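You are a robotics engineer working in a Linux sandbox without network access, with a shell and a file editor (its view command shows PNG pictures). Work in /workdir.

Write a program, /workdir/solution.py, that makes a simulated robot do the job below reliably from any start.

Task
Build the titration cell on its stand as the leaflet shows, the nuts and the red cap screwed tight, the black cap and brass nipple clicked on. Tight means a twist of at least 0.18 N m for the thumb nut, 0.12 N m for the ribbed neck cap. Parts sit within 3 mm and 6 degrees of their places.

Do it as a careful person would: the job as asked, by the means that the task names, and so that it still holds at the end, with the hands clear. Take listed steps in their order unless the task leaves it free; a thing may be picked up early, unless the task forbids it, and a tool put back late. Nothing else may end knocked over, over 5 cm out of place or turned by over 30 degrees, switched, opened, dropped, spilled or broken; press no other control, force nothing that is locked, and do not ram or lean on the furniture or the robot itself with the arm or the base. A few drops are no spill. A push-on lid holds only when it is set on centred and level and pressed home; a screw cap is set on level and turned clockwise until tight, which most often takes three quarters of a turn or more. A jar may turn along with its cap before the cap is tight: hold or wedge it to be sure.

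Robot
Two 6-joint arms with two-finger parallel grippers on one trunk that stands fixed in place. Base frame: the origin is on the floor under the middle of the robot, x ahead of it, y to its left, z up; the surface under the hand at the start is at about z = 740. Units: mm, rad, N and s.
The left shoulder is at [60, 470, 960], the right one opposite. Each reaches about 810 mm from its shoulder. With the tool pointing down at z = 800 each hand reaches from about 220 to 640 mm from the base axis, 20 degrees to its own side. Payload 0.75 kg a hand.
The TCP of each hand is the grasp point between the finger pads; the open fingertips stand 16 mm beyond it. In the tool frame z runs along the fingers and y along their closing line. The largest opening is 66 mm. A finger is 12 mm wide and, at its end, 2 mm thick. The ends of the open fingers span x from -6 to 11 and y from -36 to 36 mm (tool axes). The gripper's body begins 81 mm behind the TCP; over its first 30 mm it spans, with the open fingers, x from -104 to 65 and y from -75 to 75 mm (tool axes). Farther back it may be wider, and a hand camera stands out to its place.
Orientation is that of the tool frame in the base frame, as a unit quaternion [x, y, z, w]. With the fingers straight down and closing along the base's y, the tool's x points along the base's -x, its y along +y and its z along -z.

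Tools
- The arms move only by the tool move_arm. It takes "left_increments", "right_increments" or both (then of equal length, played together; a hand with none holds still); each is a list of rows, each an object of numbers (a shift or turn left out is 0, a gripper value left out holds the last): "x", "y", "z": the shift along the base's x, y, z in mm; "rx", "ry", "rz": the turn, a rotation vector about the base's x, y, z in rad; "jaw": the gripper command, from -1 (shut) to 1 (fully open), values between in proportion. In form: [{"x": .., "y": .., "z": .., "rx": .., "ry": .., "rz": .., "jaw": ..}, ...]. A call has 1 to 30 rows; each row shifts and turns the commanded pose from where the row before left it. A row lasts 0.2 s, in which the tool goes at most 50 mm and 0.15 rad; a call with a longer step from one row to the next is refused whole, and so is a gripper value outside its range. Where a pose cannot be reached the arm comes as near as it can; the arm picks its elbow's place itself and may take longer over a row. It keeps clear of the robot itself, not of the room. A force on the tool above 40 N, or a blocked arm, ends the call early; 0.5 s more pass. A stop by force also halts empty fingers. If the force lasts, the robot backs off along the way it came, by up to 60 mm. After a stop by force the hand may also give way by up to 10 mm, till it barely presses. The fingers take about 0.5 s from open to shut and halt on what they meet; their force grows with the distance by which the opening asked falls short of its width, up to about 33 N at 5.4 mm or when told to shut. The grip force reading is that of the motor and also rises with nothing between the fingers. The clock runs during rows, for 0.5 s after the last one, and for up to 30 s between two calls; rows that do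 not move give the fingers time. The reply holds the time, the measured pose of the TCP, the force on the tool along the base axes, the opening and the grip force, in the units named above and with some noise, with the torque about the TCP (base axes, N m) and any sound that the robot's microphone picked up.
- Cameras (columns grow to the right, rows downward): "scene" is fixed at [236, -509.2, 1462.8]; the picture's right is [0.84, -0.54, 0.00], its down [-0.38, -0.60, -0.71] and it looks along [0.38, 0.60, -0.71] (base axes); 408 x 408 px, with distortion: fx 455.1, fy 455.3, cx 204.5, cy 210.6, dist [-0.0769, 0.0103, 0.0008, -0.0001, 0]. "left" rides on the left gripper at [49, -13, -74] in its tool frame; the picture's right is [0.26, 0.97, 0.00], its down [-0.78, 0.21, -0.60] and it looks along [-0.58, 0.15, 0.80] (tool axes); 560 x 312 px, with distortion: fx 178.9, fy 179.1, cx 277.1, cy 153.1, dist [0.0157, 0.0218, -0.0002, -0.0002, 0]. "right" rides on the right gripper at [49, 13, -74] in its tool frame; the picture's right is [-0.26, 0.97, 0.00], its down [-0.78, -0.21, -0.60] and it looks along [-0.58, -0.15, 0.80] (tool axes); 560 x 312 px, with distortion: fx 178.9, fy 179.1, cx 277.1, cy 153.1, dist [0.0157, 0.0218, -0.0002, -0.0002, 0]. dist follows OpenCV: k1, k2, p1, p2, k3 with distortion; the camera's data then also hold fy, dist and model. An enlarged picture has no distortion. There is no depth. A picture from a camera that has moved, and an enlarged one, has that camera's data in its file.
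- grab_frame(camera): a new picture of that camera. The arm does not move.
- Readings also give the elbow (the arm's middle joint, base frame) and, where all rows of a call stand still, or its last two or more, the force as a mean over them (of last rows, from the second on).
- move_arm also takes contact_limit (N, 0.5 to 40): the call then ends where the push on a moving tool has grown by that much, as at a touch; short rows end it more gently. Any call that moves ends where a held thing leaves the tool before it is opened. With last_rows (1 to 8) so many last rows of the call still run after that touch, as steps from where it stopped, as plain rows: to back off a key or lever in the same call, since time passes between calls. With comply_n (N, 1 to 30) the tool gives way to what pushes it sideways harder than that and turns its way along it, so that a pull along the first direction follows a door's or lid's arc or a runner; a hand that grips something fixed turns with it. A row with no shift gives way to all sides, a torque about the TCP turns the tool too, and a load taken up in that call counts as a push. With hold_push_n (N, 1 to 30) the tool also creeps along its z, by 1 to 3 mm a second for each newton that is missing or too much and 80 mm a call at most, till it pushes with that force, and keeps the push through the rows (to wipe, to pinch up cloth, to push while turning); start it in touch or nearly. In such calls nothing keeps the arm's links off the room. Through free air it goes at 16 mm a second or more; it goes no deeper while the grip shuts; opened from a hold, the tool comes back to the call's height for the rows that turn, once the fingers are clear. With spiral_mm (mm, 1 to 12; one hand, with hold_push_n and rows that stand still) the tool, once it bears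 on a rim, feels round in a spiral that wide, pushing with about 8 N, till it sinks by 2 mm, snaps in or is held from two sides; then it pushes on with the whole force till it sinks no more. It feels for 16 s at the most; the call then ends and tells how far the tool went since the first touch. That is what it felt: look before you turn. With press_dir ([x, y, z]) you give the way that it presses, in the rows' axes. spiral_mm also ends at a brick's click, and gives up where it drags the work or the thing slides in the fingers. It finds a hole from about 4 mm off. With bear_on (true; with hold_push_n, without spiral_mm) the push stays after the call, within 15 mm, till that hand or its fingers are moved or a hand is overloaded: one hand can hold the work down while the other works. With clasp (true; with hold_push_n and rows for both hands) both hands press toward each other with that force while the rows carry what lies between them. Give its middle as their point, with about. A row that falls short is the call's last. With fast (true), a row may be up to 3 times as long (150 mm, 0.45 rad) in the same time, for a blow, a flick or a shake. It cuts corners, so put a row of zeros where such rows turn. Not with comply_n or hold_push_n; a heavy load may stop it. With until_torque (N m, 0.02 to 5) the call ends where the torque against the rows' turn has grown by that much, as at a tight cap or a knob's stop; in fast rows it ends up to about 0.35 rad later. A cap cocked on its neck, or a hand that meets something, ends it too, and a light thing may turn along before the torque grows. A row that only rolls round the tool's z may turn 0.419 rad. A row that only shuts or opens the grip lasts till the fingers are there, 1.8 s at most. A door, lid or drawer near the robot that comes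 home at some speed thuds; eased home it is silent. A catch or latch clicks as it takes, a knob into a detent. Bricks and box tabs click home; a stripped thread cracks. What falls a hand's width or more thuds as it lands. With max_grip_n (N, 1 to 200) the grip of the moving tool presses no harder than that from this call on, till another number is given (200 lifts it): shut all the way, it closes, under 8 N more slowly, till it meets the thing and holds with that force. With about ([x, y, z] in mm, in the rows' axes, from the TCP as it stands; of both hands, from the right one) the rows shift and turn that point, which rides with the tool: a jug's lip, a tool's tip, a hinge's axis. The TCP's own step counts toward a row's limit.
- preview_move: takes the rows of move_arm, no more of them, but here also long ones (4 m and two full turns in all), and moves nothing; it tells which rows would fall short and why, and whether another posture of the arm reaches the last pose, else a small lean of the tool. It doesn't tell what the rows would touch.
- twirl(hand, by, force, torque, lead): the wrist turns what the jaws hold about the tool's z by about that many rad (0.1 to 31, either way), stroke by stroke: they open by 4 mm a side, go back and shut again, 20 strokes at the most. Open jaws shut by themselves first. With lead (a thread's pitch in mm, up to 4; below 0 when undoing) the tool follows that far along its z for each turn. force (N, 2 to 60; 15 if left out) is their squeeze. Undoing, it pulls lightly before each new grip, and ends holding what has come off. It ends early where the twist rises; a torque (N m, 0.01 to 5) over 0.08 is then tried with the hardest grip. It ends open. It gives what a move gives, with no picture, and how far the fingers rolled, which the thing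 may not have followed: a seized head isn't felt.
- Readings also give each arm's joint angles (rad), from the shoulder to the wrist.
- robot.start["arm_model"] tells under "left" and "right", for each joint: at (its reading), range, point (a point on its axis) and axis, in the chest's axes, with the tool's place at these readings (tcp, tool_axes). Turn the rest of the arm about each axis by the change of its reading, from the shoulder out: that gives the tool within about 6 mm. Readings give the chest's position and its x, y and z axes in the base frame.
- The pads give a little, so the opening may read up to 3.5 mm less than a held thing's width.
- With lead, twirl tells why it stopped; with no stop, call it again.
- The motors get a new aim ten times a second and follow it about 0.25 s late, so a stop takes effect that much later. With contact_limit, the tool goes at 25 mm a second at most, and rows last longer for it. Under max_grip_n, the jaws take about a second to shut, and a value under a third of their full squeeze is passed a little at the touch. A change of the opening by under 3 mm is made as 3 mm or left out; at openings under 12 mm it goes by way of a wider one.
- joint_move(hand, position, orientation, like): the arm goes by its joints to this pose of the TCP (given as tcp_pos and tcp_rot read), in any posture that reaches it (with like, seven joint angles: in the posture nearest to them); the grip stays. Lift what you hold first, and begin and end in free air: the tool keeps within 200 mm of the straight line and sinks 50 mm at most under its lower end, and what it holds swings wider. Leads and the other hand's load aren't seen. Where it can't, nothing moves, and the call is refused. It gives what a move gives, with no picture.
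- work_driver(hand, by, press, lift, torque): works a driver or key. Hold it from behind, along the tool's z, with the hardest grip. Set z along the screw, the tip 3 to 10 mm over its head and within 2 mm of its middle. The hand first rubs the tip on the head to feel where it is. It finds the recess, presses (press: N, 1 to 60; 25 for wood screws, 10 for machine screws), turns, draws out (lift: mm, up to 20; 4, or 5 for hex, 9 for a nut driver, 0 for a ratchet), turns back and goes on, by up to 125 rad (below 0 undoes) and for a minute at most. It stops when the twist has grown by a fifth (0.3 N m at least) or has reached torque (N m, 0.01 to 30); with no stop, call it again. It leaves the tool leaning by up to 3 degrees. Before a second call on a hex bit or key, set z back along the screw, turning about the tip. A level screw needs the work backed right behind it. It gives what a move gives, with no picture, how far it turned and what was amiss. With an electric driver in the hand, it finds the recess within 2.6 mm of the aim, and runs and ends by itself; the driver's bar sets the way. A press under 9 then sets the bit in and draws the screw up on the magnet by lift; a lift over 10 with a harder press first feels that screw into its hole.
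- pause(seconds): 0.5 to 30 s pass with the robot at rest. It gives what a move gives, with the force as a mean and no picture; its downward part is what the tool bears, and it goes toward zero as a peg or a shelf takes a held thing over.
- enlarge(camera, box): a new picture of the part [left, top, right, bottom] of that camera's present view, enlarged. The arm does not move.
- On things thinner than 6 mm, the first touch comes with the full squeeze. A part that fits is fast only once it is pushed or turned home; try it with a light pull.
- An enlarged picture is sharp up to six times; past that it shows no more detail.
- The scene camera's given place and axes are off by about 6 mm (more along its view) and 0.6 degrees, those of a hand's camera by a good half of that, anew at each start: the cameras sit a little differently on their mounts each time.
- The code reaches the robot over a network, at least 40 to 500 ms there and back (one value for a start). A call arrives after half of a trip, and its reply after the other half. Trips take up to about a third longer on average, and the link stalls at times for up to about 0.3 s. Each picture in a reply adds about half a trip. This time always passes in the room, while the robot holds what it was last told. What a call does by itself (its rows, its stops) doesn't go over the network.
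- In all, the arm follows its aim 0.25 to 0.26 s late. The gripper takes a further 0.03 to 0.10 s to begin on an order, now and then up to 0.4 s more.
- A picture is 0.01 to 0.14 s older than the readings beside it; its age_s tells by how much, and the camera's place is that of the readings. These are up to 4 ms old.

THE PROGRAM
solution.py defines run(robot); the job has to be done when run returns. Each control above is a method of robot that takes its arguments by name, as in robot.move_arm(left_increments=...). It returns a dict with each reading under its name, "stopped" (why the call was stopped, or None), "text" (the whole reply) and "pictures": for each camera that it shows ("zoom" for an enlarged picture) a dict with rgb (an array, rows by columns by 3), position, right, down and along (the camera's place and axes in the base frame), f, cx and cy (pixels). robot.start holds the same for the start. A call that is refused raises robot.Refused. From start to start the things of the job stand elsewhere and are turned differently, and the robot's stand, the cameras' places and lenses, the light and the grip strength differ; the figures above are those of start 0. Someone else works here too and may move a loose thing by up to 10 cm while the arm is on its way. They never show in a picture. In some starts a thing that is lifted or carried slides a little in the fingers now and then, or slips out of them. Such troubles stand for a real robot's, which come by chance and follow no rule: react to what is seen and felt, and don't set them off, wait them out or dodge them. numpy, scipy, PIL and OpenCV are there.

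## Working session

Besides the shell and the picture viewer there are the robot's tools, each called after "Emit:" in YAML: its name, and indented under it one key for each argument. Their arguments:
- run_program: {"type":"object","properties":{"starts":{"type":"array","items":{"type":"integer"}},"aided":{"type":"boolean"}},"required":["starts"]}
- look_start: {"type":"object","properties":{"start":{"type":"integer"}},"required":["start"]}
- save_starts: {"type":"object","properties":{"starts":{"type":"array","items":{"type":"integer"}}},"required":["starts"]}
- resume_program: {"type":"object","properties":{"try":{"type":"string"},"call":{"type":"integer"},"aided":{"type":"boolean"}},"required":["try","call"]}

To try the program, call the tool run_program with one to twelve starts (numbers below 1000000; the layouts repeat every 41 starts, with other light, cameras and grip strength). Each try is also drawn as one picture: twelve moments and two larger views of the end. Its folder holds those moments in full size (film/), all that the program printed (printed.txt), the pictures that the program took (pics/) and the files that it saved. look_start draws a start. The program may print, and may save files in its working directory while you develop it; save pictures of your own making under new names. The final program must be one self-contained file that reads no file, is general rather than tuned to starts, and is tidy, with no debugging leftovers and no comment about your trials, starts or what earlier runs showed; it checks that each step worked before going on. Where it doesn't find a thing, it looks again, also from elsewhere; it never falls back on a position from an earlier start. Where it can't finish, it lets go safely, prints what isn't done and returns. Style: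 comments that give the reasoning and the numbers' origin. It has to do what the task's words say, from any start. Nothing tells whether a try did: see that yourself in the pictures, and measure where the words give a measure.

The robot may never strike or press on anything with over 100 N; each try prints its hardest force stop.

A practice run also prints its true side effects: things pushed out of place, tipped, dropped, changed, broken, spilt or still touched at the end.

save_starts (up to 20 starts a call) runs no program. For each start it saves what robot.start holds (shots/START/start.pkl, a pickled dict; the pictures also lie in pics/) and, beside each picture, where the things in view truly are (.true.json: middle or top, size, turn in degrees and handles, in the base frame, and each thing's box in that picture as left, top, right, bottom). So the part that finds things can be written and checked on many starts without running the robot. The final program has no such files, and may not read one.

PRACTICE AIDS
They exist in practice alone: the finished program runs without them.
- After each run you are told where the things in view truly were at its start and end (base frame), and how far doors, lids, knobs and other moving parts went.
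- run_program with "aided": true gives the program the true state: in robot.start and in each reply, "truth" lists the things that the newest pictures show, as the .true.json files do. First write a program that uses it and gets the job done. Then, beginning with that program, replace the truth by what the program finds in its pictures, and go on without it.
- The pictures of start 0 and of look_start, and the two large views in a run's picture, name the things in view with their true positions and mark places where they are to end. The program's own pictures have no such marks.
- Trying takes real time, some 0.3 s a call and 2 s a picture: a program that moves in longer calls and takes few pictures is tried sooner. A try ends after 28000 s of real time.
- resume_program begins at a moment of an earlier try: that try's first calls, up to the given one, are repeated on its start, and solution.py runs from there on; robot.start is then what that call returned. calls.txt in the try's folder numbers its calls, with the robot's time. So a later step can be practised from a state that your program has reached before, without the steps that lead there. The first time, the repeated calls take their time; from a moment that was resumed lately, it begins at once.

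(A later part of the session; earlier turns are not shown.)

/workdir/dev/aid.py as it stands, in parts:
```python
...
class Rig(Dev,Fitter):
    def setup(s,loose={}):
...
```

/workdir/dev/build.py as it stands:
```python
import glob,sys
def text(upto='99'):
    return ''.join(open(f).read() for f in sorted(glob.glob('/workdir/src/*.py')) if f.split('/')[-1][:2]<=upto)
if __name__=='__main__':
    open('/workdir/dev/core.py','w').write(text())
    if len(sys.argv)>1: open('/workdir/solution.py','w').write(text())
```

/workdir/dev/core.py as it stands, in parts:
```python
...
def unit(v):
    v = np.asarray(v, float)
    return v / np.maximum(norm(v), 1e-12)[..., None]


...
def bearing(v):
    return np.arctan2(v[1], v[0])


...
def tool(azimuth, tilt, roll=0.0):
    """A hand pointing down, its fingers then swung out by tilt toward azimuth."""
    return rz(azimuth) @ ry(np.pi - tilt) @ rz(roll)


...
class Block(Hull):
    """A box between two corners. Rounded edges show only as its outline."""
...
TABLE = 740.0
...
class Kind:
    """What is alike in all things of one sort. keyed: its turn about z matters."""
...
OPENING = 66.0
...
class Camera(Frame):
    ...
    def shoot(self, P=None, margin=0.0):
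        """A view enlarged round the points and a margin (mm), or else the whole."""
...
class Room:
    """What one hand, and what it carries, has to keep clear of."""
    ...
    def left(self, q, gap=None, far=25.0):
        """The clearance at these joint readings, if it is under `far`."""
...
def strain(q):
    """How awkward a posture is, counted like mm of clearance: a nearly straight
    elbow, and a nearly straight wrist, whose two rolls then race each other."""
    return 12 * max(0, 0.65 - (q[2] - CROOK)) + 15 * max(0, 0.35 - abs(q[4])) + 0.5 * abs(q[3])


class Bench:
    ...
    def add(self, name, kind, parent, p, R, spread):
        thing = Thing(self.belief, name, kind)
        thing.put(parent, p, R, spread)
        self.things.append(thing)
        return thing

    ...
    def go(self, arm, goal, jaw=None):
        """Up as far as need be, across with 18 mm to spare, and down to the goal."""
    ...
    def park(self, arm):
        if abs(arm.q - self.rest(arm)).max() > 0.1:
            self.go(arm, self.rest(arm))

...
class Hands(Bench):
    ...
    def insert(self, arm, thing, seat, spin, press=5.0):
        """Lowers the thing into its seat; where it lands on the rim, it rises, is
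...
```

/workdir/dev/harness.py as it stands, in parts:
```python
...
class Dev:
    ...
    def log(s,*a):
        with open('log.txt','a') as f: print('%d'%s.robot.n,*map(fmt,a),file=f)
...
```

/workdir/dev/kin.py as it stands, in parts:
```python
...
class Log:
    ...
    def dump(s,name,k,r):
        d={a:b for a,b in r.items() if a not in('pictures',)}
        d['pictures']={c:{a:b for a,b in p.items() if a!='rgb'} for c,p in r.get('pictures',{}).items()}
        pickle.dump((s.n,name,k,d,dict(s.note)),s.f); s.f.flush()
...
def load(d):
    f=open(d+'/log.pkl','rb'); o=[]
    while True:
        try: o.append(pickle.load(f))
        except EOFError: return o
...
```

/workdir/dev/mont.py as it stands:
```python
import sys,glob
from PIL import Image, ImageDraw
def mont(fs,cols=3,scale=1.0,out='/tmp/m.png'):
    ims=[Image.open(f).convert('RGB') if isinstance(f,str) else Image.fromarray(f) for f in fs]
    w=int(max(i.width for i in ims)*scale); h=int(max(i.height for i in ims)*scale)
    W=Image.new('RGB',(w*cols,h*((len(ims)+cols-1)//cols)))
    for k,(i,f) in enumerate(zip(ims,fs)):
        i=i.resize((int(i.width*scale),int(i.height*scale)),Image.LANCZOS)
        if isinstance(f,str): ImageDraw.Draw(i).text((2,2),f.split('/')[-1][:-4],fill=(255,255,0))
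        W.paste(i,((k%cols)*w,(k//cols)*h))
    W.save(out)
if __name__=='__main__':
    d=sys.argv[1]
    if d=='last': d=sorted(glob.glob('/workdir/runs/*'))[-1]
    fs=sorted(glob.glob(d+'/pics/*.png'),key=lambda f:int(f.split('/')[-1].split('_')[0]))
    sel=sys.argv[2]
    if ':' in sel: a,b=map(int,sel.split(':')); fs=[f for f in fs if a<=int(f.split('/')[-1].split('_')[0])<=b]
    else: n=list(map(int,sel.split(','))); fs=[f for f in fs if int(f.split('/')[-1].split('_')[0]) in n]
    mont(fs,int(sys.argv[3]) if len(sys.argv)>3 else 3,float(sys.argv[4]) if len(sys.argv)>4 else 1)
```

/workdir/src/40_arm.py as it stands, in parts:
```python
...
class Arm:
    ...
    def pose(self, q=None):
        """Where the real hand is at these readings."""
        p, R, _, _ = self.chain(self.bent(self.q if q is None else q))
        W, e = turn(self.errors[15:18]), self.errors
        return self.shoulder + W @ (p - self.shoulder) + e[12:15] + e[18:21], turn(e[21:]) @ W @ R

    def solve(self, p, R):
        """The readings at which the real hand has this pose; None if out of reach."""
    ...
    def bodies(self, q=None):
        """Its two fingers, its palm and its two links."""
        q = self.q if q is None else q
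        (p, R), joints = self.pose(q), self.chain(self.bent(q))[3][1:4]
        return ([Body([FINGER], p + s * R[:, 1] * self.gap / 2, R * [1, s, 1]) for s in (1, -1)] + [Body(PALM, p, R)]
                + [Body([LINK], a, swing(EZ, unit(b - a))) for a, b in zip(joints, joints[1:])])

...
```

View /tmp/m.png

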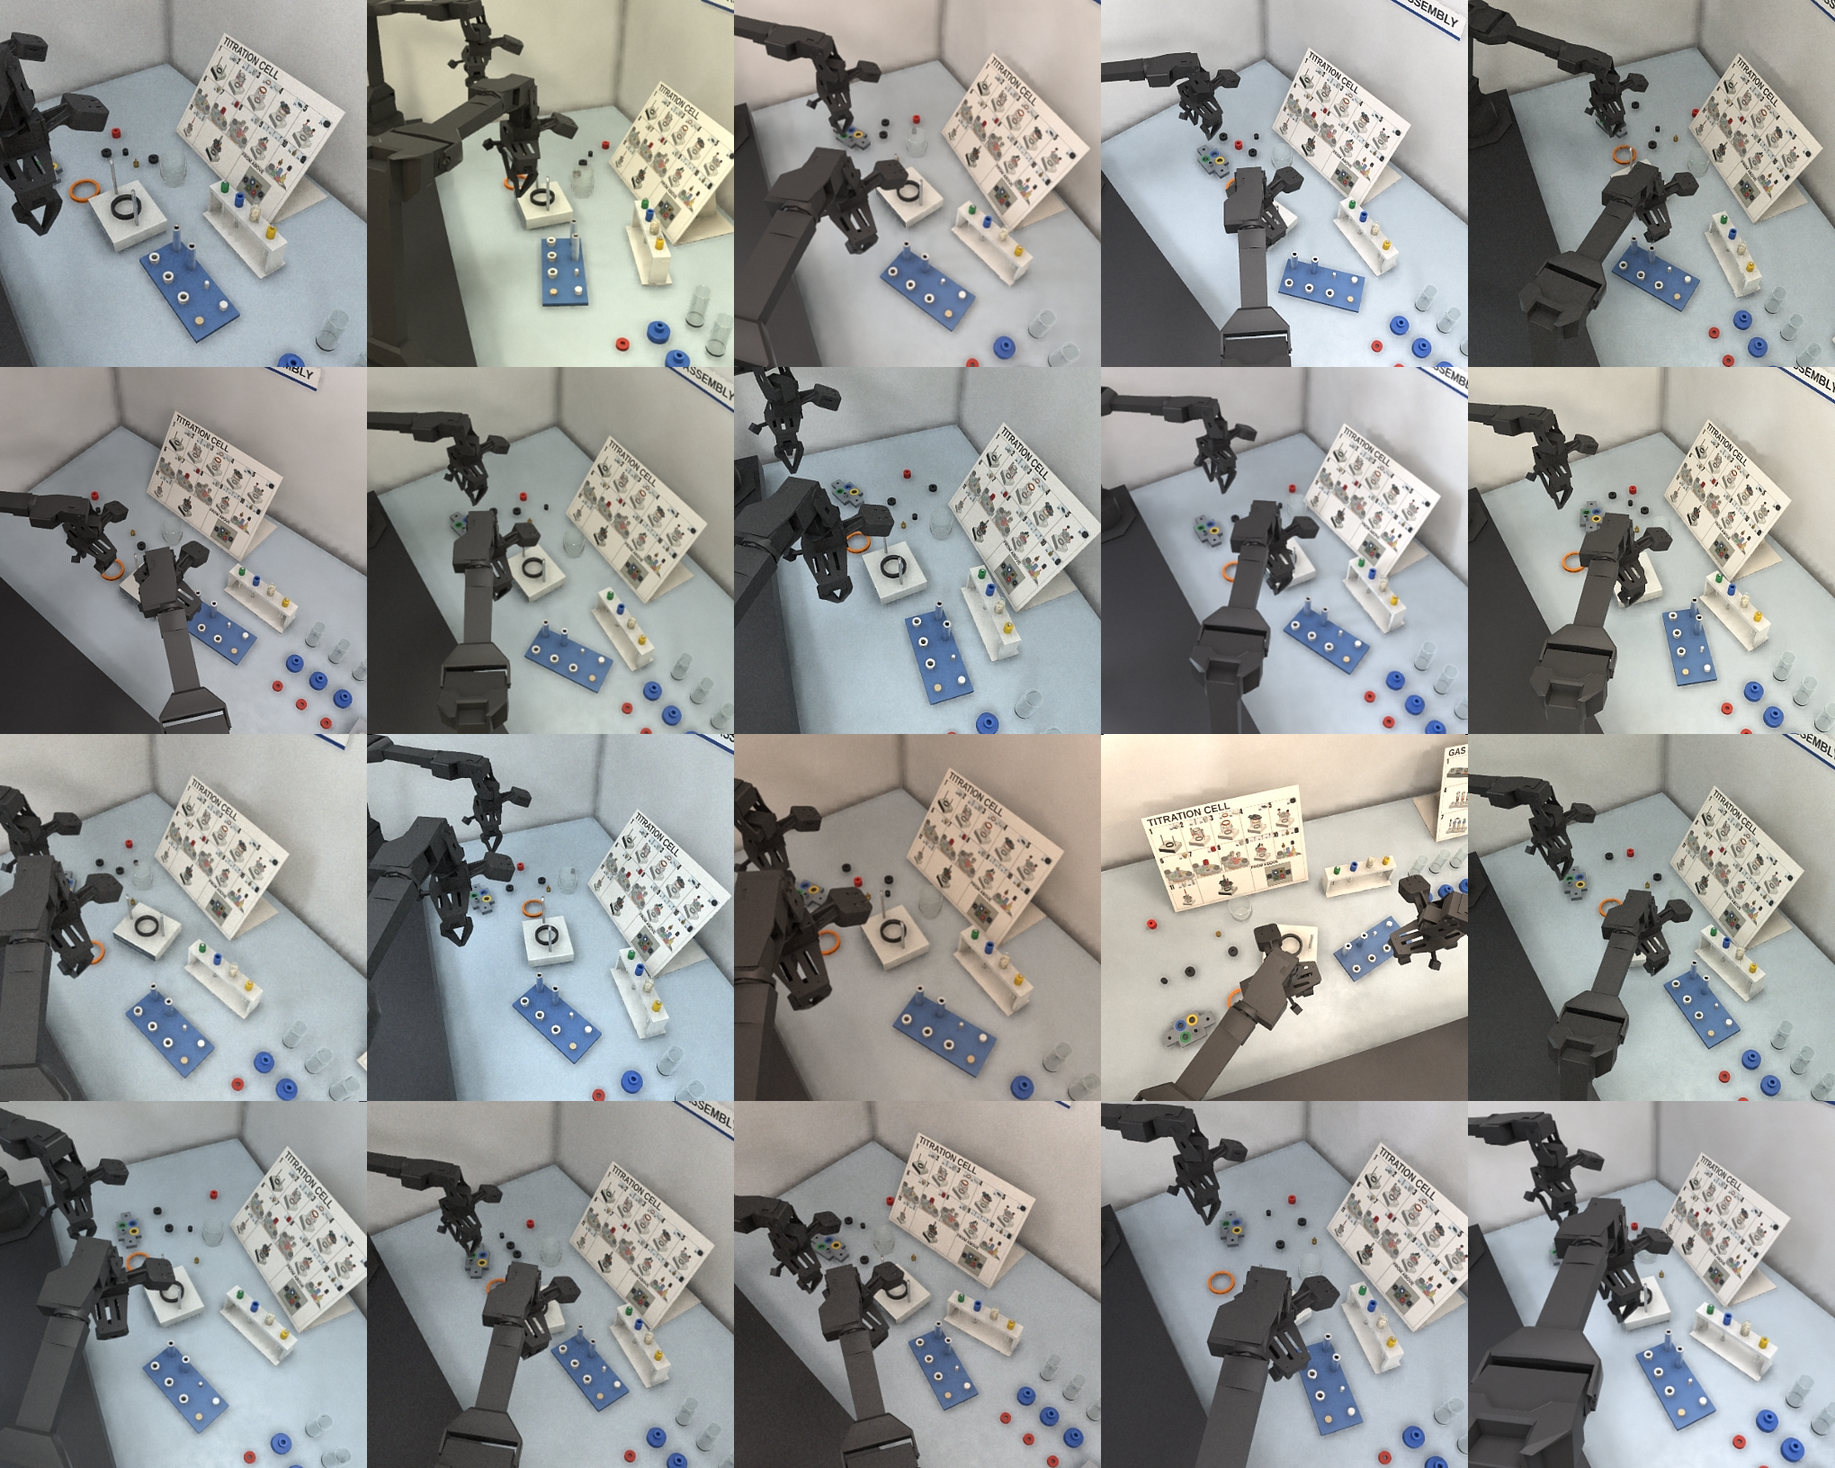

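View /tmp/m2.png

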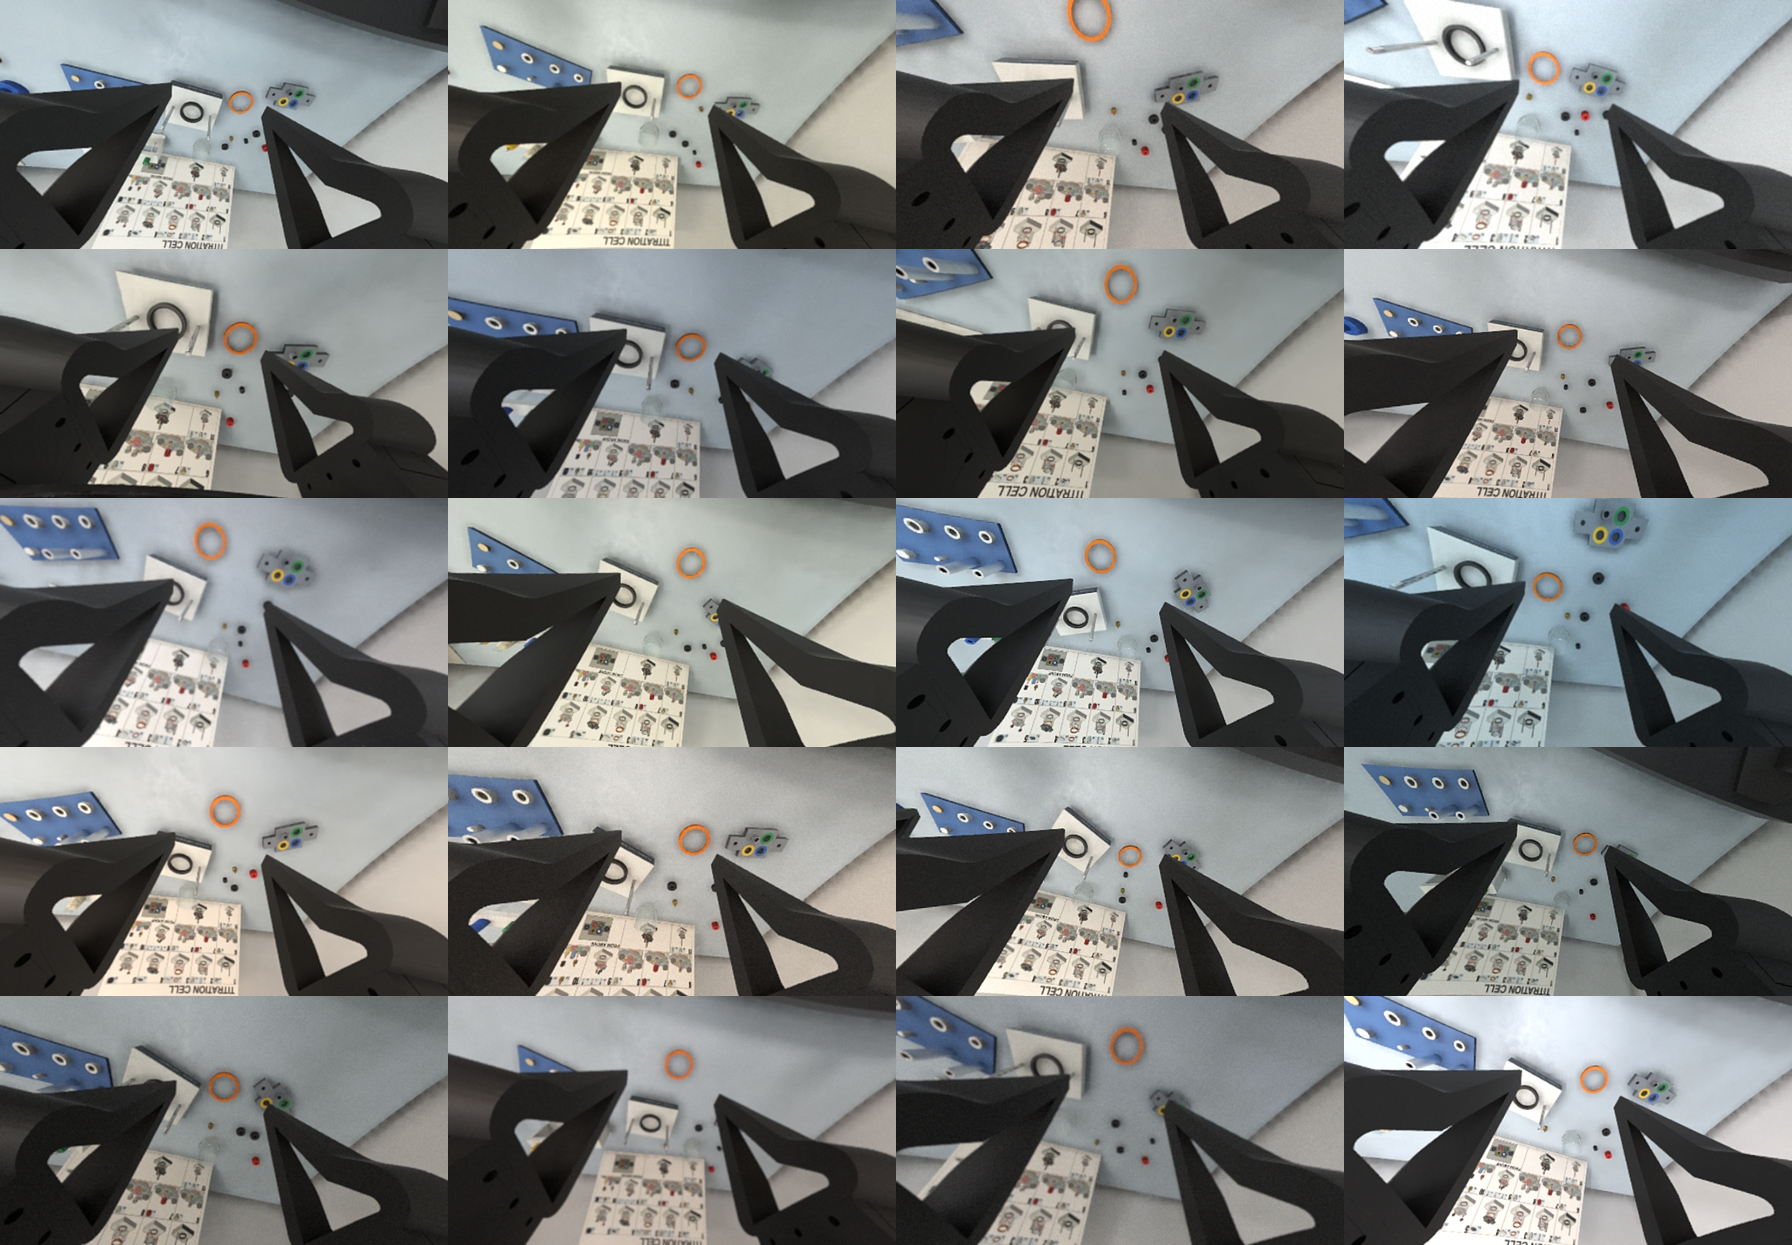

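```bash
cd /workdir; python3 - <<'E'
import pickle,numpy as np,json
np.set_printoptions(precision=0,suppress=True,linewidth=200)
for i in range(20):
    s=pickle.load(open('shots/%d/start.pkl'%i,'rb'))
    names={}
    for c in ('scene','left','right'):
        d=json.load(open('shots/%d/pics/000_%s.true.json'%(i,c)))
        for t in (d if isinstance(d,list) else d['things']): names.setdefault(t['name'],t)
    if i==0: print(list(names), names['cell stand'])
    f=lambda n:(np.array(names[n].get('middle',names[n].get('centre'))[:2]) if n in names else None)
    print(i,np.array(s['left_tcp_pos']),np.array(s['right_tcp_pos']),np.array(s['chest position']),'stand',f('cell stand'),'gasket',f('cell gasket'),'cup',f('cell cup'),'gas',f('gas inlet'),'ind',f('indicator electrode'))
E
sed -n 1,37p dev/kin.py | grep -n "def truth" -A8; grep -n "def truth" -A10 dev/kin.py
```

```text
['cell stand', 'cell cup', 'cell gasket', 'cell head', 'spacer', 'small stir bar', 'joint sleeve', 'septum plug', 'generator electrode', 'indicator electrode', 'gas inlet', 'bead tube', 'vent stopper'] {'name': 'cell stand', 'centre': [466.0, 80.0, 813.0], 'size': [150.0, 130.0, 147.0], 'yaw': -92.0, 'tilt': 0, 'foot_top_z': [740.0, 887.0], 'box': [98, 176, 187, 281]}
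0 [ 269.  110. 1064.] [ 269. -108. 1071.] [  0.  -0. 960.] stand [466.  80.] gasket [417. 219.] cup [625. 138.] gas [653. -30.] ind [ 653. -180.]
1 [ 310.  172. 1076.] [ 327. -136. 1009.] [  0.   0. 960.] stand [447.  98.] gasket [412. 250.] cup [583. 144.] gas [657. -84.] ind [ 618. -228.]
2 [397. 200. 990.] [ 331. -126.  994.] [ -0.  -0. 960.] stand [524.  76.] gasket [369. 151.] cup [625. 241.] gas [626. -82.] ind [ 663. -227.]
3 [ 425.  263. 1026.] [ 343.  -89. 1038.] [ -0.  -0. 960.] stand [468.  82.] gasket [483. 231.] cup [644. 215.] gas [659. -74.] ind [ 639. -223.]
4 [403. 182. 968.] [ 382. -170.  968.] [ -0.  -0. 960.] stand [462.  99.] gasket [465. 248.] cup [654. 102.] gas [ 603. -143.] ind [ 598. -293.]
5 [332. 124. 992.] [ 326. -138. 1063.] [ -0.   0. 960.] stand [463.  68.] gasket [435. 214.] cup [646. 153.] gas [ 636. -122.] ind [ 632. -272.]
6 [ 364.  206. 1052.] [ 281.  -72. 1056.] [ -0.  -0. 960.] stand [475.  91.] gasket [338. 206.] cup [630. 108.] gas [ 582. -132.] ind [ 571. -282.]
7 [ 314.  166. 1098.] [ 331. -124. 1032.] [  0.  -0. 960.] stand [476.  52.] gasket [409. 198.] cup [651. 153.] gas [661. -80.] ind [ 652. -230.]
8 [ 366.  203. 1048.] [ 331. -127. 1021.] [ -0.   0. 960.] stand [496.  84.] gasket [356. 146.] cup [644. 259.] gas [649. -77.] ind [ 644. -227.]
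9 [ 314.  166. 1068.] [ 332. -124. 1009.] [  0.  -0. 960.] stand [457.  66.] gasket [344. 223.] cup [616. 172.] gas [ 628. -104.] ind [ 639. -254.]
10 [ 319.  153. 1042.] [ 280.  -75. 1079.] [  0.   0. 960.] stand [524.  87.] gasket [361. 127.] cup [617. 260.] gas [583. -89.] ind [ 607. -237.]
11 [ 401.  230. 1014.] [ 277.  -86. 1062.] [  0.   0. 960.] stand [497.  56.] gasket [504. 211.] cup [645. 266.] gas [ 664. -122.] ind [ 649. -272.]
12 [ 315.  161. 1037.] [ 264. -120. 1091.] [  0.  -0. 960.] stand [527.  90.] gasket [374. 184.] cup [665. 119.] gas [663. -63.] ind [ 664. -213.]
13 [325. 138. 992.] [ 325. -141. 1051.] [  0.  -0. 960.] stand [501.  68.] gasket [394. 240.] cup [650. 174.] gas [ 664. -121.] ind [ 654. -270.]
14 [ 317.  157. 1077.] [ 398. -128.  968.] [ -0.   0. 960.] stand [472.  69.] gasket [474. 234.] cup [653. 122.] gas [645. -60.] ind [ 664. -209.]
15 [ 265.  117. 1076.] [ 274.  -93. 1055.] [  0.  -0. 960.] stand [441.  78.] gasket [389. 232.] cup [631. 237.] gas [593. -25.] ind [ 645. -165.]
16 [ 362.  210. 1007.] [ 324. -143. 1056.] [ -0.   0. 960.] stand [492.  90.] gasket [445. 234.] cup [641. 249.] gas [672. -92.] ind [ 649. -240.]
17 [ 272.  100. 1058.] [ 268. -111. 1068.] [  0.   0. 960.] stand [513.  78.] gasket [332. 127.] cup [608. 243.] gas [595. -93.] ind [ 627. -240.]
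18 [ 360.  212. 1035.] [ 319. -154. 1026.] [ -0.  -0. 960.] stand [448.  64.] gasket [361. 222.] cup [584. 106.] gas [635. -49.] ind [ 604. -196.]
19 [ 330.  126. 1055.] [ 338. -104. 1001.] [ -0.  -0. 960.] stand [487.  63.] gasket [402. 229.] cup [615. 232.] gas [ 585. -114.] ind [ 623. -259.]
110:def truth(r):
111-    T={}
112-    for t in r.start['truth']: T.setdefault(t['name'],[]).append(t)
113-    return T
114-
115-def viewpose(arm,P,tilt,dist,daz=0.,roll=0.,off=-0.5):
116-    """TCP pose from which the hand camera sees P at dist, off (tan) above the picture's middle"""
117-    P=np.array(P,float); az=np.arctan2(*(P-arm.S)[1::-1])+daz; R=tool(az,tilt,roll); s=arm.s
118-    C=np.array([[-0.2567*s,0.9665,0],[-0.7752,-0.2059*s,-0.5973],[-0.5773,-0.1533*s,0.802]])
119-    d=C.T@np.array([0,off,1.]); d/=np.linalg.norm(d)
120-    return P-R@(np.array([49,13*s,-73.7])+d*dist),R
```

```bash
cd /workdir; cat > solution.py <<'E'
import sys; sys.path.insert(0,'/workdir/dev')
from aid import *
def overlook(g,arm,target,swung=0,tilts=(.15,.3,.45,.6,.75),roll=0,distance=330):
    c=arm.camera; room=Room(g,arm)
    for tilt in tilts:
        R=tool(bearing(target-arm.shoulder)+swung,tilt,roll); q=arm.solve(target-R@(c.p+c.R@unit([0,-.45,1])*distance),R)
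        if q is not None and room.left(q,OPENING)>=22 and strain(q)<4:
            g.go(arm,q,OPENING); return tilt
def keep(g,v,tag):
    g.kept.append(dict(tag=tag,cam=v.camera.name,f=v.f,centre=v.centre,image=v.image.astype(np.float16),eye=v.eye,axes=v.axes,hands=[b for a in g.arms for b in a.bodies()[:2 if a is v.camera.parent else None]]))
def run(robot):
    g=Rig(Log(robot)); g.kept=[]
    slab=g.add('slab',Kind([Block((280,-330,0),(720,480,150),drawn=False)]),None,[0,0,TABLE],np.eye(3),[0]*6)
    g.park(g.right); g.park(g.left)
    for a in g.arms:
        P=np.array([480,50,780.]); g.log(overlook(g,a,P,distance=360)); keep(g,a.camera.shoot(P[None],130),'raw'); g.park(a)
    g.things.remove(slab)
    g.setup(); g.things.append(slab); slab.kind.solids[0].hides=lambda e,P:np.zeros(len(P),bool)
    for a,ys in ((g.left,(400,220,40)),(g.right,(-220,-60))):
        for i,y in enumerate(ys):
            for x in (370,500,630)[::1-2*(i%2)]:
                P=np.array([x,y,750.]); t=overlook(g,a,P); g.log(x,y,t)
                if t: keep(g,a.camera.shoot(P[None],105),'survey')
        g.park(a)
    for P in ((420,300,750),(600,300,750),(480,50,750),(550,-180,750)): keep(g,g.scene.shoot(np.array([P],float),150),'scene')
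    keep(g,g.scene.shoot(),'whole')
    a=g.left; P=np.array([760,130,850.]); overlook(g,a,P,tilts=(.9,),distance=480); keep(g,a.camera.shoot(P[None],260),'leaflet')
    del slab.kind.solids[0].hides
    pickle.dump((g.kept,{k:t.pose() for k,t in g.t.items()}),open('views.pkl','wb'))
E
python3 dev/build.py
```

```text
(no output)
```

Emit:
run_program:
  starts: [1,3,4,7,11,12,13,15,17,19]
  aided: true

```text
start 1: the program ran to its end; ended at 148 s after 74 calls; force stops 0; side effects: none; picture: runs/036_start1/film.png
truly, at the start (base frame, mm): cell stand middle [447.0, 98.0, 813.0], turned -92.0 degrees; cell cup middle [583.0, 144.0, 777.0], turned -68.0 degrees; cell gasket middle [412.0, 250.0, 745.0], turned -103.0 degrees; cell head middle [463.0, 417.0, 754.0], turned -85.0 degrees; spacer middle [475.0, -70.0, 784.0], turned -107.0 degrees; spacer middle [460.0, -123.0, 784.0], turned -107.0 degrees; small stir bar middle [444.0, -176.0, 756.0], turned -107.0 degrees; joint sleeve middle [422.0, -55.0, 754.0], turned -107.0 degrees; joint sleeve middle [407.0, -108.0, 754.0], turned -107.0 degrees; joint sleeve middle [391.0, -160.0, 754.0], turned -107.0 degrees; septum plug middle [376.0, -213.0, 751.0], turned -107.0 degrees; generator electrode middle [644.0, -132.0, 806.0], turned -105.0 degrees; indicator electrode middle [618.0, -228.0, 810.0], turned -105.0 degrees; gas inlet middle [657.0, -84.0, 807.0], turned -105.0 degrees; bead tube middle [631.0, -180.0, 848.0], turned -105.0 degrees; vent stopper middle [428.0, -229.0, 754.0], turned -107.0 degrees
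truly, at the end (base frame, mm): cell stand middle [447.0, 98.0, 813.0], turned -92.0 degrees; cell cup middle [583.0, 144.0, 777.0], turned -68.0 degrees; cell gasket middle [412.0, 250.0, 745.0], turned -103.0 degrees; cell head middle [463.0, 417.0, 754.0], turned -85.0 degrees; spacer middle [460.0, -123.0, 784.0], turned -107.0 degrees; small stir bar middle [444.0, -176.0, 756.0], turned -107.0 degrees; joint sleeve middle [422.0, -55.0, 754.0], turned -107.0 degrees; joint sleeve middle [407.0, -108.0, 754.0], turned -107.0 degrees; joint sleeve middle [391.0, -160.0, 754.0], turned -107.0 degrees; septum plug middle [376.0, -213.0, 751.0], turned -107.0 degrees; generator electrode middle [644.0, -132.0, 806.0], turned -105.0 degrees; indicator electrode middle [618.0, -228.0, 810.0], turned -105.0 degrees; gas inlet middle [657.0, -84.0, 807.0], turned -105.0 degrees; bead tube middle [631.0, -180.0, 848.0], turned -105.0 degrees; vent stopper middle [428.0, -229.0, 754.0], turned -107.0 degrees; thumb nut middle [598.0, 229.0, 748.0], turned -97.0 degrees

start 3: the program ran to its end; ended at 139 s after 74 calls; force stops 0; side effects: none; picture: runs/036_start3/film.png
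truly, at the start (base frame, mm): cell stand middle [468.0, 82.0, 813.0], turned -81.0 degrees; cell cup middle [644.0, 215.0, 777.0], turned -90.0 degrees; cell gasket middle [483.0, 231.0, 745.0], turned -86.0 degrees; cell head middle [483.0, 368.0, 754.0], turned -92.0 degrees; spacer middle [444.0, -84.0, 784.0], turned -55.0 degrees; spacer middle [476.0, -129.0, 784.0], turned -55.0 degrees; small stir bar middle [508.0, -174.0, 756.0], turned -55.0 degrees; joint sleeve middle [400.0, -116.0, 754.0], turned -55.0 degrees; joint sleeve middle [431.0, -161.0, 754.0], turned -55.0 degrees; joint sleeve middle [463.0, -206.0, 754.0], turned -55.0 degrees; septum plug middle [495.0, -250.0, 751.0], turned -55.0 degrees; generator electrode middle [652.0, -124.0, 806.0], turned -98.0 degrees; indicator electrode middle [639.0, -223.0, 810.0], turned -98.0 degrees; gas inlet middle [659.0, -74.0, 807.0], turned -98.0 degrees; bead tube middle [645.0, -173.0, 848.0], turned -98.0 degrees; vent stopper middle [540.0, -219.0, 754.0], turned -55.0 degrees
truly, at the end (base frame, mm): cell stand middle [468.0, 82.0, 813.0], turned -81.0 degrees; cell cup middle [644.0, 215.0, 777.0], turned -90.0 degrees; cell gasket middle [483.0, 231.0, 745.0], turned -86.0 degrees; cell head middle [483.0, 368.0, 754.0], turned -92.0 degrees; spacer middle [444.0, -84.0, 784.0], turned -55.0 degrees; spacer middle [476.0, -129.0, 784.0], turned -55.0 degrees; small stir bar middle [508.0, -174.0, 756.0], turned -55.0 degrees; joint sleeve middle [400.0, -116.0, 754.0], turned -55.0 degrees; joint sleeve middle [431.0, -161.0, 754.0], turned -55.0 degrees; joint sleeve middle [463.0, -206.0, 754.0], turned -55.0 degrees; septum plug middle [495.0, -250.0, 751.0], turned -55.0 degrees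; generator electrode middle [652.0, -124.0, 806.0], turned -98.0 degrees; indicator electrode middle [639.0, -223.0, 810.0], turned -98.0 degrees; gas inlet middle [659.0, -74.0, 807.0], turned -98.0 degrees; bead tube middle [645.0, -173.0, 848.0], turned -98.0 degrees; vent stopper middle [540.0, -219.0, 754.0], turned -55.0 degrees

start 4: the program ran to its end; ended at 124 s after 74 calls; force stops 0; side effects: none; picture: runs/036_start4/film.png
truly, at the start (base frame, mm): cell stand middle [462.0, 99.0, 813.0], turned -81.0 degrees; cell cup middle [654.0, 102.0, 777.0], turned -84.0 degrees; cell gasket middle [465.0, 248.0, 745.0], turned -93.0 degrees; cell head middle [472.0, 398.0, 754.0], turned -74.0 degrees; spacer middle [366.0, -95.0, 784.0], turned -54.0 degrees; spacer middle [398.0, -140.0, 784.0], turned -54.0 degrees; small stir bar middle [430.0, -185.0, 756.0], turned -54.0 degrees; joint sleeve middle [321.0, -127.0, 754.0], turned -54.0 degrees; joint sleeve middle [353.0, -172.0, 754.0], turned -54.0 degrees; joint sleeve middle [385.0, -217.0, 754.0], turned -54.0 degrees; septum plug middle [418.0, -261.0, 751.0], turned -54.0 degrees; generator electrode middle [602.0, -193.0, 806.0], turned -92.0 degrees; indicator electrode middle [598.0, -293.0, 810.0], turned -92.0 degrees; gas inlet middle [603.0, -143.0, 807.0], turned -92.0 degrees; bead tube middle [600.0, -243.0, 848.0], turned -92.0 degrees; vent stopper middle [462.0, -229.0, 754.0], turned -54.0 degrees
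truly, at the end (base frame, mm): cell stand middle [462.0, 99.0, 813.0], turned -81.0 degrees; cell cup middle [654.0, 102.0, 777.0], turned -84.0 degrees; cell gasket middle [465.0, 248.0, 745.0], turned -93.0 degrees; cell head middle [472.0, 398.0, 754.0], turned -74.0 degrees; spacer middle [366.0, -95.0, 784.0], turned -54.0 degrees; spacer middle [398.0, -140.0, 784.0], turned -54.0 degrees; small stir bar middle [430.0, -185.0, 756.0], turned -54.0 degrees; joint sleeve middle [321.0, -127.0, 754.0], turned -54.0 degrees; joint sleeve middle [353.0, -172.0, 754.0], turned -54.0 degrees; joint sleeve middle [385.0, -217.0, 754.0], turned -54.0 degrees; septum plug middle [418.0, -261.0, 751.0], turned -54.0 degrees; generator electrode middle [602.0, -193.0, 806.0], turned -92.0 degrees; indicator electrode middle [598.0, -293.0, 810.0], turned -92.0 degrees; gas inlet middle [603.0, -143.0, 807.0], turned -92.0 degrees; bead tube middle [600.0, -243.0, 848.0], turned -92.0 degrees; vent stopper middle [462.0, -229.0, 754.0], turned -54.0 degrees

start 7: the program ran to its end; ended at 150 s after 76 calls; force stops 0; side effects: none; picture: runs/036_start7/film.png
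truly, at the start (base frame, mm): cell stand middle [476.0, 52.0, 813.0], turned -86.0 degrees; cell cup middle [651.0, 153.0, 777.0], turned -70.0 degrees; cell gasket middle [409.0, 198.0, 745.0], turned -123.0 degrees; cell head middle [427.0, 414.0, 754.0], turned -68.0 degrees; spacer middle [539.0, -112.0, 784.0], turned -93.0 degrees; spacer middle [536.0, -167.0, 784.0], turned -93.0 degrees; small stir bar middle [533.0, -222.0, 756.0], turned -93.0 degrees; joint sleeve middle [484.0, -109.0, 754.0], turned -93.0 degrees; joint sleeve middle [481.0, -164.0, 754.0], turned -93.0 degrees; joint sleeve middle [478.0, -219.0, 754.0], turned -93.0 degrees; septum plug middle [475.0, -274.0, 751.0], turned -93.0 degrees; generator electrode middle [658.0, -130.0, 806.0], turned -93.0 degrees; indicator electrode middle [652.0, -230.0, 810.0], turned -93.0 degrees; gas inlet middle [661.0, -80.0, 807.0], turned -93.0 degrees; bead tube middle [655.0, -180.0, 848.0], turned -93.0 degrees; vent stopper middle [530.0, -277.0, 754.0], turned -93.0 degrees
truly, at the end (base frame, mm): cell stand middle [476.0, 52.0, 813.0], turned -86.0 degrees; cell cup middle [651.0, 153.0, 777.0], turned -70.0 degrees; cell gasket middle [409.0, 198.0, 745.0], turned -123.0 degrees; cell head middle [427.0, 414.0, 754.0], turned -68.0 degrees; spacer middle [539.0, -112.0, 784.0], turned -93.0 degrees; spacer middle [536.0, -167.0, 784.0], turned -93.0 degrees; small stir bar middle [533.0, -222.0, 756.0], turned -93.0 degrees; joint sleeve middle [484.0, -109.0, 754.0], turned -93.0 degrees; joint sleeve middle [481.0, -164.0, 754.0], turned -93.0 degrees; joint sleeve middle [478.0, -219.0, 754.0], turned -93.0 degrees; septum plug middle [475.0, -274.0, 751.0], turned -93.0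 degrees; generator electrode middle [658.0, -130.0, 806.0], turned -93.0 degrees; indicator electrode middle [652.0, -230.0, 810.0], turned -93.0 degrees; gas inlet middle [661.0, -80.0, 807.0], turned -93.0 degrees; bead tube middle [655.0, -180.0, 848.0], turned -93.0 degrees; vent stopper middle [530.0, -277.0, 754.0], turned -93.0 degrees

start 11: the program ran to its end; ended at 135 s after 74 calls; force stops 0; side effects: none; picture: runs/036_start11/film.png
truly, at the start (base frame, mm): cell stand middle [497.0, 56.0, 813.0], turned -99.0 degrees; cell cup middle [645.0, 266.0, 777.0], turned -92.0 degrees; cell gasket middle [504.0, 211.0, 745.0], turned -91.0 degrees; cell head middle [350.0, 315.0, 754.0], turned -84.0 degrees; spacer middle [428.0, -90.0, 784.0], turned -64.0 degrees; spacer middle [452.0, -139.0, 784.0], turned -64.0 degrees; small stir bar middle [477.0, -188.0, 756.0], turned -64.0 degrees; joint sleeve middle [379.0, -114.0, 754.0], turned -64.0 degrees; joint sleeve middle [403.0, -163.0, 754.0], turned -64.0 degrees; joint sleeve middle [427.0, -213.0, 754.0], turned -64.0 degrees; septum plug middle [452.0, -262.0, 751.0], turned -64.0 degrees; generator electrode middle [659.0, -172.0, 806.0], turned -96.0 degrees; indicator electrode middle [649.0, -272.0, 810.0], turned -96.0 degrees; gas inlet middle [664.0, -122.0, 807.0], turned -96.0 degrees; bead tube middle [654.0, -222.0, 848.0], turned -96.0 degrees; vent stopper middle [501.0, -238.0, 754.0], turned -64.0 degrees
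truly, at the end (base frame, mm): cell stand middle [497.0, 56.0, 813.0], turned -99.0 degrees; cell cup middle [645.0, 266.0, 777.0], turned -92.0 degrees; cell gasket middle [504.0, 211.0, 745.0], turned -91.0 degrees; cell head middle [350.0, 315.0, 754.0], turned -84.0 degrees; spacer middle [428.0, -90.0, 784.0], turned -64.0 degrees; spacer middle [452.0, -139.0, 784.0], turned -64.0 degrees; small stir bar middle [477.0, -188.0, 756.0], turned -64.0 degrees; joint sleeve middle [379.0, -114.0, 754.0], turned -64.0 degrees; joint sleeve middle [403.0, -163.0, 754.0], turned -64.0 degrees; joint sleeve middle [427.0, -213.0, 754.0], turned -64.0 degrees; septum plug middle [452.0, -262.0, 751.0], turned -64.0 degrees; generator electrode middle [659.0, -172.0, 806.0], turned -96.0 degrees; indicator electrode middle [649.0, -272.0, 810.0], turned -96.0 degrees; gas inlet middle [664.0, -122.0, 807.0], turned -96.0 degrees; bead tube middle [654.0, -222.0, 848.0], turned -96.0 degrees; vent stopper middle [501.0, -238.0, 754.0], turned -64.0 degrees

start 12: the program ran to its end; ended at 138 s after 71 calls; force stops 0; side effects: none; picture: runs/036_start12/film.png
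truly, at the start (base frame, mm): cell stand middle [527.0, 90.0, 813.0], turned -96.0 degrees; cell cup middle [665.0, 119.0, 777.0], turned -78.0 degrees; cell gasket middle [374.0, 184.0, 745.0], turned -88.0 degrees; cell head middle [404.0, 375.0, 754.0], turned -64.0 degrees; spacer middle [479.0, -100.0, 784.0], turned -67.0 degrees; spacer middle [500.0, -151.0, 784.0], turned -67.0 degrees; small stir bar middle [522.0, -201.0, 756.0], turned -67.0 degrees; joint sleeve middle [428.0, -121.0, 754.0], turned -67.0 degrees; joint sleeve middle [450.0, -172.0, 754.0], turned -67.0 degrees; joint sleeve middle [471.0, -223.0, 754.0], turned -67.0 degrees; septum plug middle [492.0, -273.0, 751.0], turned -67.0 degrees; generator electrode middle [663.0, -113.0, 806.0], turned -90.0 degrees; indicator electrode middle [664.0, -213.0, 810.0], turned -90.0 degrees; gas inlet middle [663.0, -63.0, 807.0], turned -90.0 degrees; bead tube middle [664.0, -163.0, 848.0], turned -90.0 degrees; vent stopper middle [543.0, -252.0, 754.0], turned -67.0 degrees
truly, at the end (base frame, mm): cell stand middle [527.0, 90.0, 813.0], turned -96.0 degrees; cell cup middle [665.0, 119.0, 777.0], turned -78.0 degrees; cell gasket middle [374.0, 184.0, 745.0], turned -88.0 degrees; cell head middle [404.0, 375.0, 754.0], turned -64.0 degrees; spacer middle [479.0, -100.0, 784.0], turned -67.0 degrees; spacer middle [500.0, -151.0, 784.0], turned -67.0 degrees; small stir bar middle [522.0, -201.0, 756.0], turned -67.0 degrees; joint sleeve middle [428.0, -121.0, 754.0], turned -67.0 degrees; joint sleeve middle [450.0, -172.0, 754.0], turned -67.0 degrees; joint sleeve middle [471.0, -223.0, 754.0], turned -67.0 degrees; septum plug middle [492.0, -273.0, 751.0], turned -67.0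 degrees; generator electrode middle [663.0, -113.0, 806.0], turned -90.0 degrees; indicator electrode middle [664.0, -213.0, 810.0], turned -90.0 degrees; gas inlet middle [663.0, -63.0, 807.0], turned -90.0 degrees; bead tube middle [664.0, -163.0, 848.0], turned -90.0 degrees; vent stopper middle [543.0, -252.0, 754.0], turned -67.0 degrees

start 13: the program ran to its end; ended at 127 s after 74 calls; force stops 0; side effects: none; picture: runs/036_start13/film.png
truly, at the start (base frame, mm): cell stand middle [501.0, 68.0, 813.0], turned -110.0 degrees; cell cup middle [650.0, 174.0, 777.0], turned -82.0 degrees; cell gasket middle [394.0, 240.0, 745.0], turned -97.0 degrees; cell head middle [363.0, 391.0, 754.0], turned -79.0 degrees; spacer middle [443.0, -77.0, 784.0], turned -73.0 degrees; spacer middle [459.0, -129.0, 784.0], turned -73.0 degrees; small stir bar middle [475.0, -182.0, 756.0], turned -73.0 degrees; joint sleeve middle [390.0, -93.0, 754.0], turned -73.0 degrees; joint sleeve middle [407.0, -145.0, 754.0], turned -73.0 degrees; joint sleeve middle [423.0, -198.0, 754.0], turned -73.0 degrees; septum plug middle [439.0, -250.0, 751.0], turned -73.0 degrees; generator electrode middle [661.0, -170.0, 806.0], turned -94.0 degrees; indicator electrode middle [654.0, -270.0, 810.0], turned -94.0 degrees; gas inlet middle [664.0, -121.0, 807.0], turned -94.0 degrees; bead tube middle [657.0, -220.0, 848.0], turned -94.0 degrees; vent stopper middle [491.0, -234.0, 754.0], turned -73.0 degrees
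truly, at the end (base frame, mm): cell stand middle [501.0, 68.0, 813.0], turned -110.0 degrees; cell cup middle [650.0, 174.0, 777.0], turned -82.0 degrees; cell gasket middle [394.0, 240.0, 745.0], turned -97.0 degrees; cell head middle [363.0, 391.0, 754.0], turned -79.0 degrees; spacer middle [443.0, -77.0, 784.0], turned -73.0 degrees; spacer middle [459.0, -129.0, 784.0], turned -73.0 degrees; small stir bar middle [475.0, -182.0, 756.0], turned -73.0 degrees; joint sleeve middle [390.0, -93.0, 754.0], turned -73.0 degrees; joint sleeve middle [407.0, -145.0, 754.0], turned -73.0 degrees; joint sleeve middle [423.0, -198.0, 754.0], turned -73.0 degrees; septum plug middle [439.0, -250.0, 751.0], turned -73.0 degrees; generator electrode middle [661.0, -170.0, 806.0], turned -94.0 degrees; indicator electrode middle [654.0, -270.0, 810.0], turned -94.0 degrees; gas inlet middle [664.0, -121.0, 807.0], turned -94.0 degrees; bead tube middle [657.0, -220.0, 848.0], turned -94.0 degrees; vent stopper middle [491.0, -234.0, 754.0], turned -73.0 degrees

start 15: the program ran to its end; ended at 139 s after 76 calls; force stops 0; side effects: none; picture: runs/036_start15/film.png
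truly, at the start (base frame, mm): cell stand middle [441.0, 78.0, 813.0], turned -87.0 degrees; cell cup middle [631.0, 237.0, 777.0], turned -86.0 degrees; cell gasket middle [389.0, 232.0, 745.0], turned -93.0 degrees; cell head middle [396.0, 368.0, 754.0], turned -98.0 degrees; spacer middle [383.0, -81.0, 784.0], turned -70.0 degrees; spacer middle [402.0, -133.0, 784.0], turned -70.0 degrees; small stir bar middle [421.0, -184.0, 756.0], turned -70.0 degrees; joint sleeve middle [331.0, -101.0, 754.0], turned -70.0 degrees; joint sleeve middle [351.0, -152.0, 754.0], turned -70.0 degrees; joint sleeve middle [370.0, -204.0, 754.0], turned -70.0 degrees; septum plug middle [389.0, -255.0, 751.0], turned -70.0 degrees; generator electrode middle [610.0, -72.0, 806.0], turned -70.0 degrees; indicator electrode middle [645.0, -165.0, 810.0], turned -70.0 degrees; gas inlet middle [593.0, -25.0, 807.0], turned -70.0 degrees; bead tube middle [627.0, -119.0, 848.0], turned -70.0 degrees; vent stopper middle [441.0, -236.0, 754.0], turned -70.0 degrees
truly, at the end (base frame, mm): cell stand middle [441.0, 78.0, 813.0], turned -87.0 degrees; cell cup middle [631.0, 237.0, 777.0], turned -86.0 degrees; cell gasket middle [389.0, 232.0, 745.0], turned -93.0 degrees; cell head middle [396.0, 368.0, 754.0], turned -98.0 degrees; spacer middle [383.0, -81.0, 784.0], turned -70.0 degrees; spacer middle [402.0, -133.0, 784.0], turned -70.0 degrees; small stir bar middle [421.0, -184.0, 756.0], turned -70.0 degrees; joint sleeve middle [331.0, -101.0, 754.0], turned -70.0 degrees; joint sleeve middle [351.0, -152.0, 754.0], turned -70.0 degrees; joint sleeve middle [370.0, -204.0, 754.0], turned -70.0 degrees; septum plug middle [389.0, -255.0, 751.0], turned -70.0 degrees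; generator electrode middle [610.0, -72.0, 806.0], turned -70.0 degrees; indicator electrode middle [645.0, -165.0, 810.0], turned -70.0 degrees; gas inlet middle [593.0, -25.0, 807.0], turned -70.0 degrees; bead tube middle [627.0, -119.0, 848.0], turned -70.0 degrees; vent stopper middle [441.0, -236.0, 754.0], turned -70.0 degrees

start 17: the program ran to its end; ended at 145 s after 74 calls; force stops 0; side effects: none; picture: runs/036_start17/film.png
truly, at the start (base frame, mm): cell stand middle [513.0, 78.0, 813.0], turned -92.0 degrees; cell cup middle [608.0, 243.0, 777.0], turned -78.0 degrees; cell gasket middle [332.0, 127.0, 745.0], turned -63.0 degrees; cell head middle [481.0, 365.0, 754.0], turned -83.0 degrees; spacer middle [503.0, -100.0, 784.0], turned -108.0 degrees; spacer middle [486.0, -153.0, 784.0], turned -108.0 degrees; small stir bar middle [469.0, -205.0, 756.0], turned -108.0 degrees; joint sleeve middle [451.0, -84.0, 754.0], turned -108.0 degrees; joint sleeve middle [434.0, -136.0, 754.0], turned -108.0 degrees; joint sleeve middle [417.0, -188.0, 754.0], turned -108.0 degrees; septum plug middle [400.0, -241.0, 751.0], turned -108.0 degrees; generator electrode middle [606.0, -142.0, 806.0], turned -78.0 degrees; indicator electrode middle [627.0, -240.0, 810.0], turned -78.0 degrees; gas inlet middle [595.0, -93.0, 807.0], turned -78.0 degrees; bead tube middle [616.0, -191.0, 848.0], turned -78.0 degrees; vent stopper middle [452.0, -257.0, 754.0], turned -108.0 degrees
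truly, at the end (base frame, mm): cell stand middle [513.0, 78.0, 813.0], turned -92.0 degrees; cell cup middle [608.0, 243.0, 777.0], turned -78.0 degrees; cell gasket middle [332.0, 127.0, 745.0], turned -63.0 degrees; cell head middle [481.0, 365.0, 754.0], turned -83.0 degrees; spacer middle [503.0, -100.0, 784.0], turned -108.0 degrees; spacer middle [486.0, -153.0, 784.0], turned -108.0 degrees; joint sleeve middle [451.0, -84.0, 754.0], turned -108.0 degrees; joint sleeve middle [434.0, -136.0, 754.0], turned -108.0 degrees; joint sleeve middle [417.0, -188.0, 754.0], turned -108.0 degrees; septum plug middle [400.0, -241.0, 751.0], turned -108.0 degrees; generator electrode middle [606.0, -142.0, 806.0], turned -78.0 degrees; indicator electrode middle [627.0, -240.0, 810.0], turned -78.0 degrees; gas inlet middle [595.0, -93.0, 807.0], turned -78.0 degrees; bead tube middle [616.0, -191.0, 848.0], turned -78.0 degrees; vent stopper middle [452.0, -257.0, 754.0], turned -108.0 degrees; thumb nut middle [528.0, 246.0, 748.0], turned -90.0 degrees

start 19: the program ran to its end; ended at 126 s after 74 calls; force stops 0; side effects: none; picture: runs/036_start19/film.png
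truly, at the start (base frame, mm): cell stand middle [487.0, 63.0, 813.0], turned -104.0 degrees; cell cup middle [615.0, 232.0, 777.0], turned -113.0 degrees; cell gasket middle [402.0, 229.0, 745.0], turned -64.0 degrees; cell head middle [381.0, 397.0, 754.0], turned -98.0 degrees; spacer middle [468.0, -105.0, 784.0], turned -96.0 degrees; spacer middle [462.0, -159.0, 784.0], turned -96.0 degrees; small stir bar middle [457.0, -214.0, 756.0], turned -96.0 degrees; joint sleeve middle [413.0, -99.0, 754.0], turned -96.0 degrees; joint sleeve middle [407.0, -154.0, 754.0], turned -96.0 degrees; joint sleeve middle [402.0, -209.0, 754.0], turned -96.0 degrees; septum plug middle [397.0, -264.0, 751.0], turned -96.0 degrees; generator electrode middle [598.0, -163.0, 806.0], turned -75.0 degrees; indicator electrode middle [623.0, -259.0, 810.0], turned -75.0 degrees; gas inlet middle [585.0, -114.0, 807.0], turned -75.0 degrees; bead tube middle [611.0, -211.0, 848.0], turned -75.0 degrees; vent stopper middle [451.0, -269.0, 754.0], turned -96.0 degrees
truly, at the end (base frame, mm): cell stand middle [487.0, 63.0, 813.0], turned -104.0 degrees; cell cup middle [615.0, 232.0, 777.0], turned -113.0 degrees; cell gasket middle [402.0, 229.0, 745.0], turned -64.0 degrees; cell head middle [381.0, 397.0, 754.0], turned -98.0 degrees; spacer middle [468.0, -105.0, 784.0], turned -96.0 degrees; spacer middle [462.0, -159.0, 784.0], turned -96.0 degrees; small stir bar middle [457.0, -214.0, 756.0], turned -96.0 degrees; joint sleeve middle [413.0, -99.0, 754.0], turned -96.0 degrees; joint sleeve middle [407.0, -154.0, 754.0], turned -96.0 degrees; joint sleeve middle [402.0, -209.0, 754.0], turned -96.0 degrees; septum plug middle [397.0, -264.0, 751.0], turned -96.0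 degrees; generator electrode middle [598.0, -163.0, 806.0], turned -75.0 degrees; indicator electrode middle [623.0, -259.0, 810.0], turned -75.0 degrees; gas inlet middle [585.0, -114.0, 807.0], turned -75.0 degrees; bead tube middle [611.0, -211.0, 848.0], turned -75.0 degrees; vent stopper middle [451.0, -269.0, 754.0], turned -96.0 degrees
```

```bash
cd /workdir; python3 - <<'E'
import sys; sys.path.insert(0,'dev')
from aid import *
from mont import mont
V,T=pickle.load(open('runs/036_start3/views.pkl','rb'))
mont([v['image'].astype(np.float32).clip(0,255).astype(np.uint8) for v in V],4,0.8)
print([ (v['tag'],v['image'].shape) for v in V][-3:])
E
grep -v "d \[" runs/036_start3/log.txt | head -30; grep -h "stand" runs/036_start*/log.txt | awk '{print $4}' | sort -n | head -5
```

```text
[('scene', (408, 408, 3)), ('whole', (408, 408, 3)), ('leaflet', (312, 560, 3))]
5 0.15
8 0.30
36 370 400 0.15
38 500 400 0.15
40 630 400 0.15
42 630 220 0.15
44 500 220 0.15
46 370 220 0.15
48 370 40 0.15
50 500 40 0.15
52 630 40 0.45
55 370 -220 0.15
57 500 -220 0.15
59 630 -220 0.15
61 630 -60 0.30
63 500 -60 0.15
65 370 -60 0.15
0.68
0.68
0.68
0.68
0.68
```

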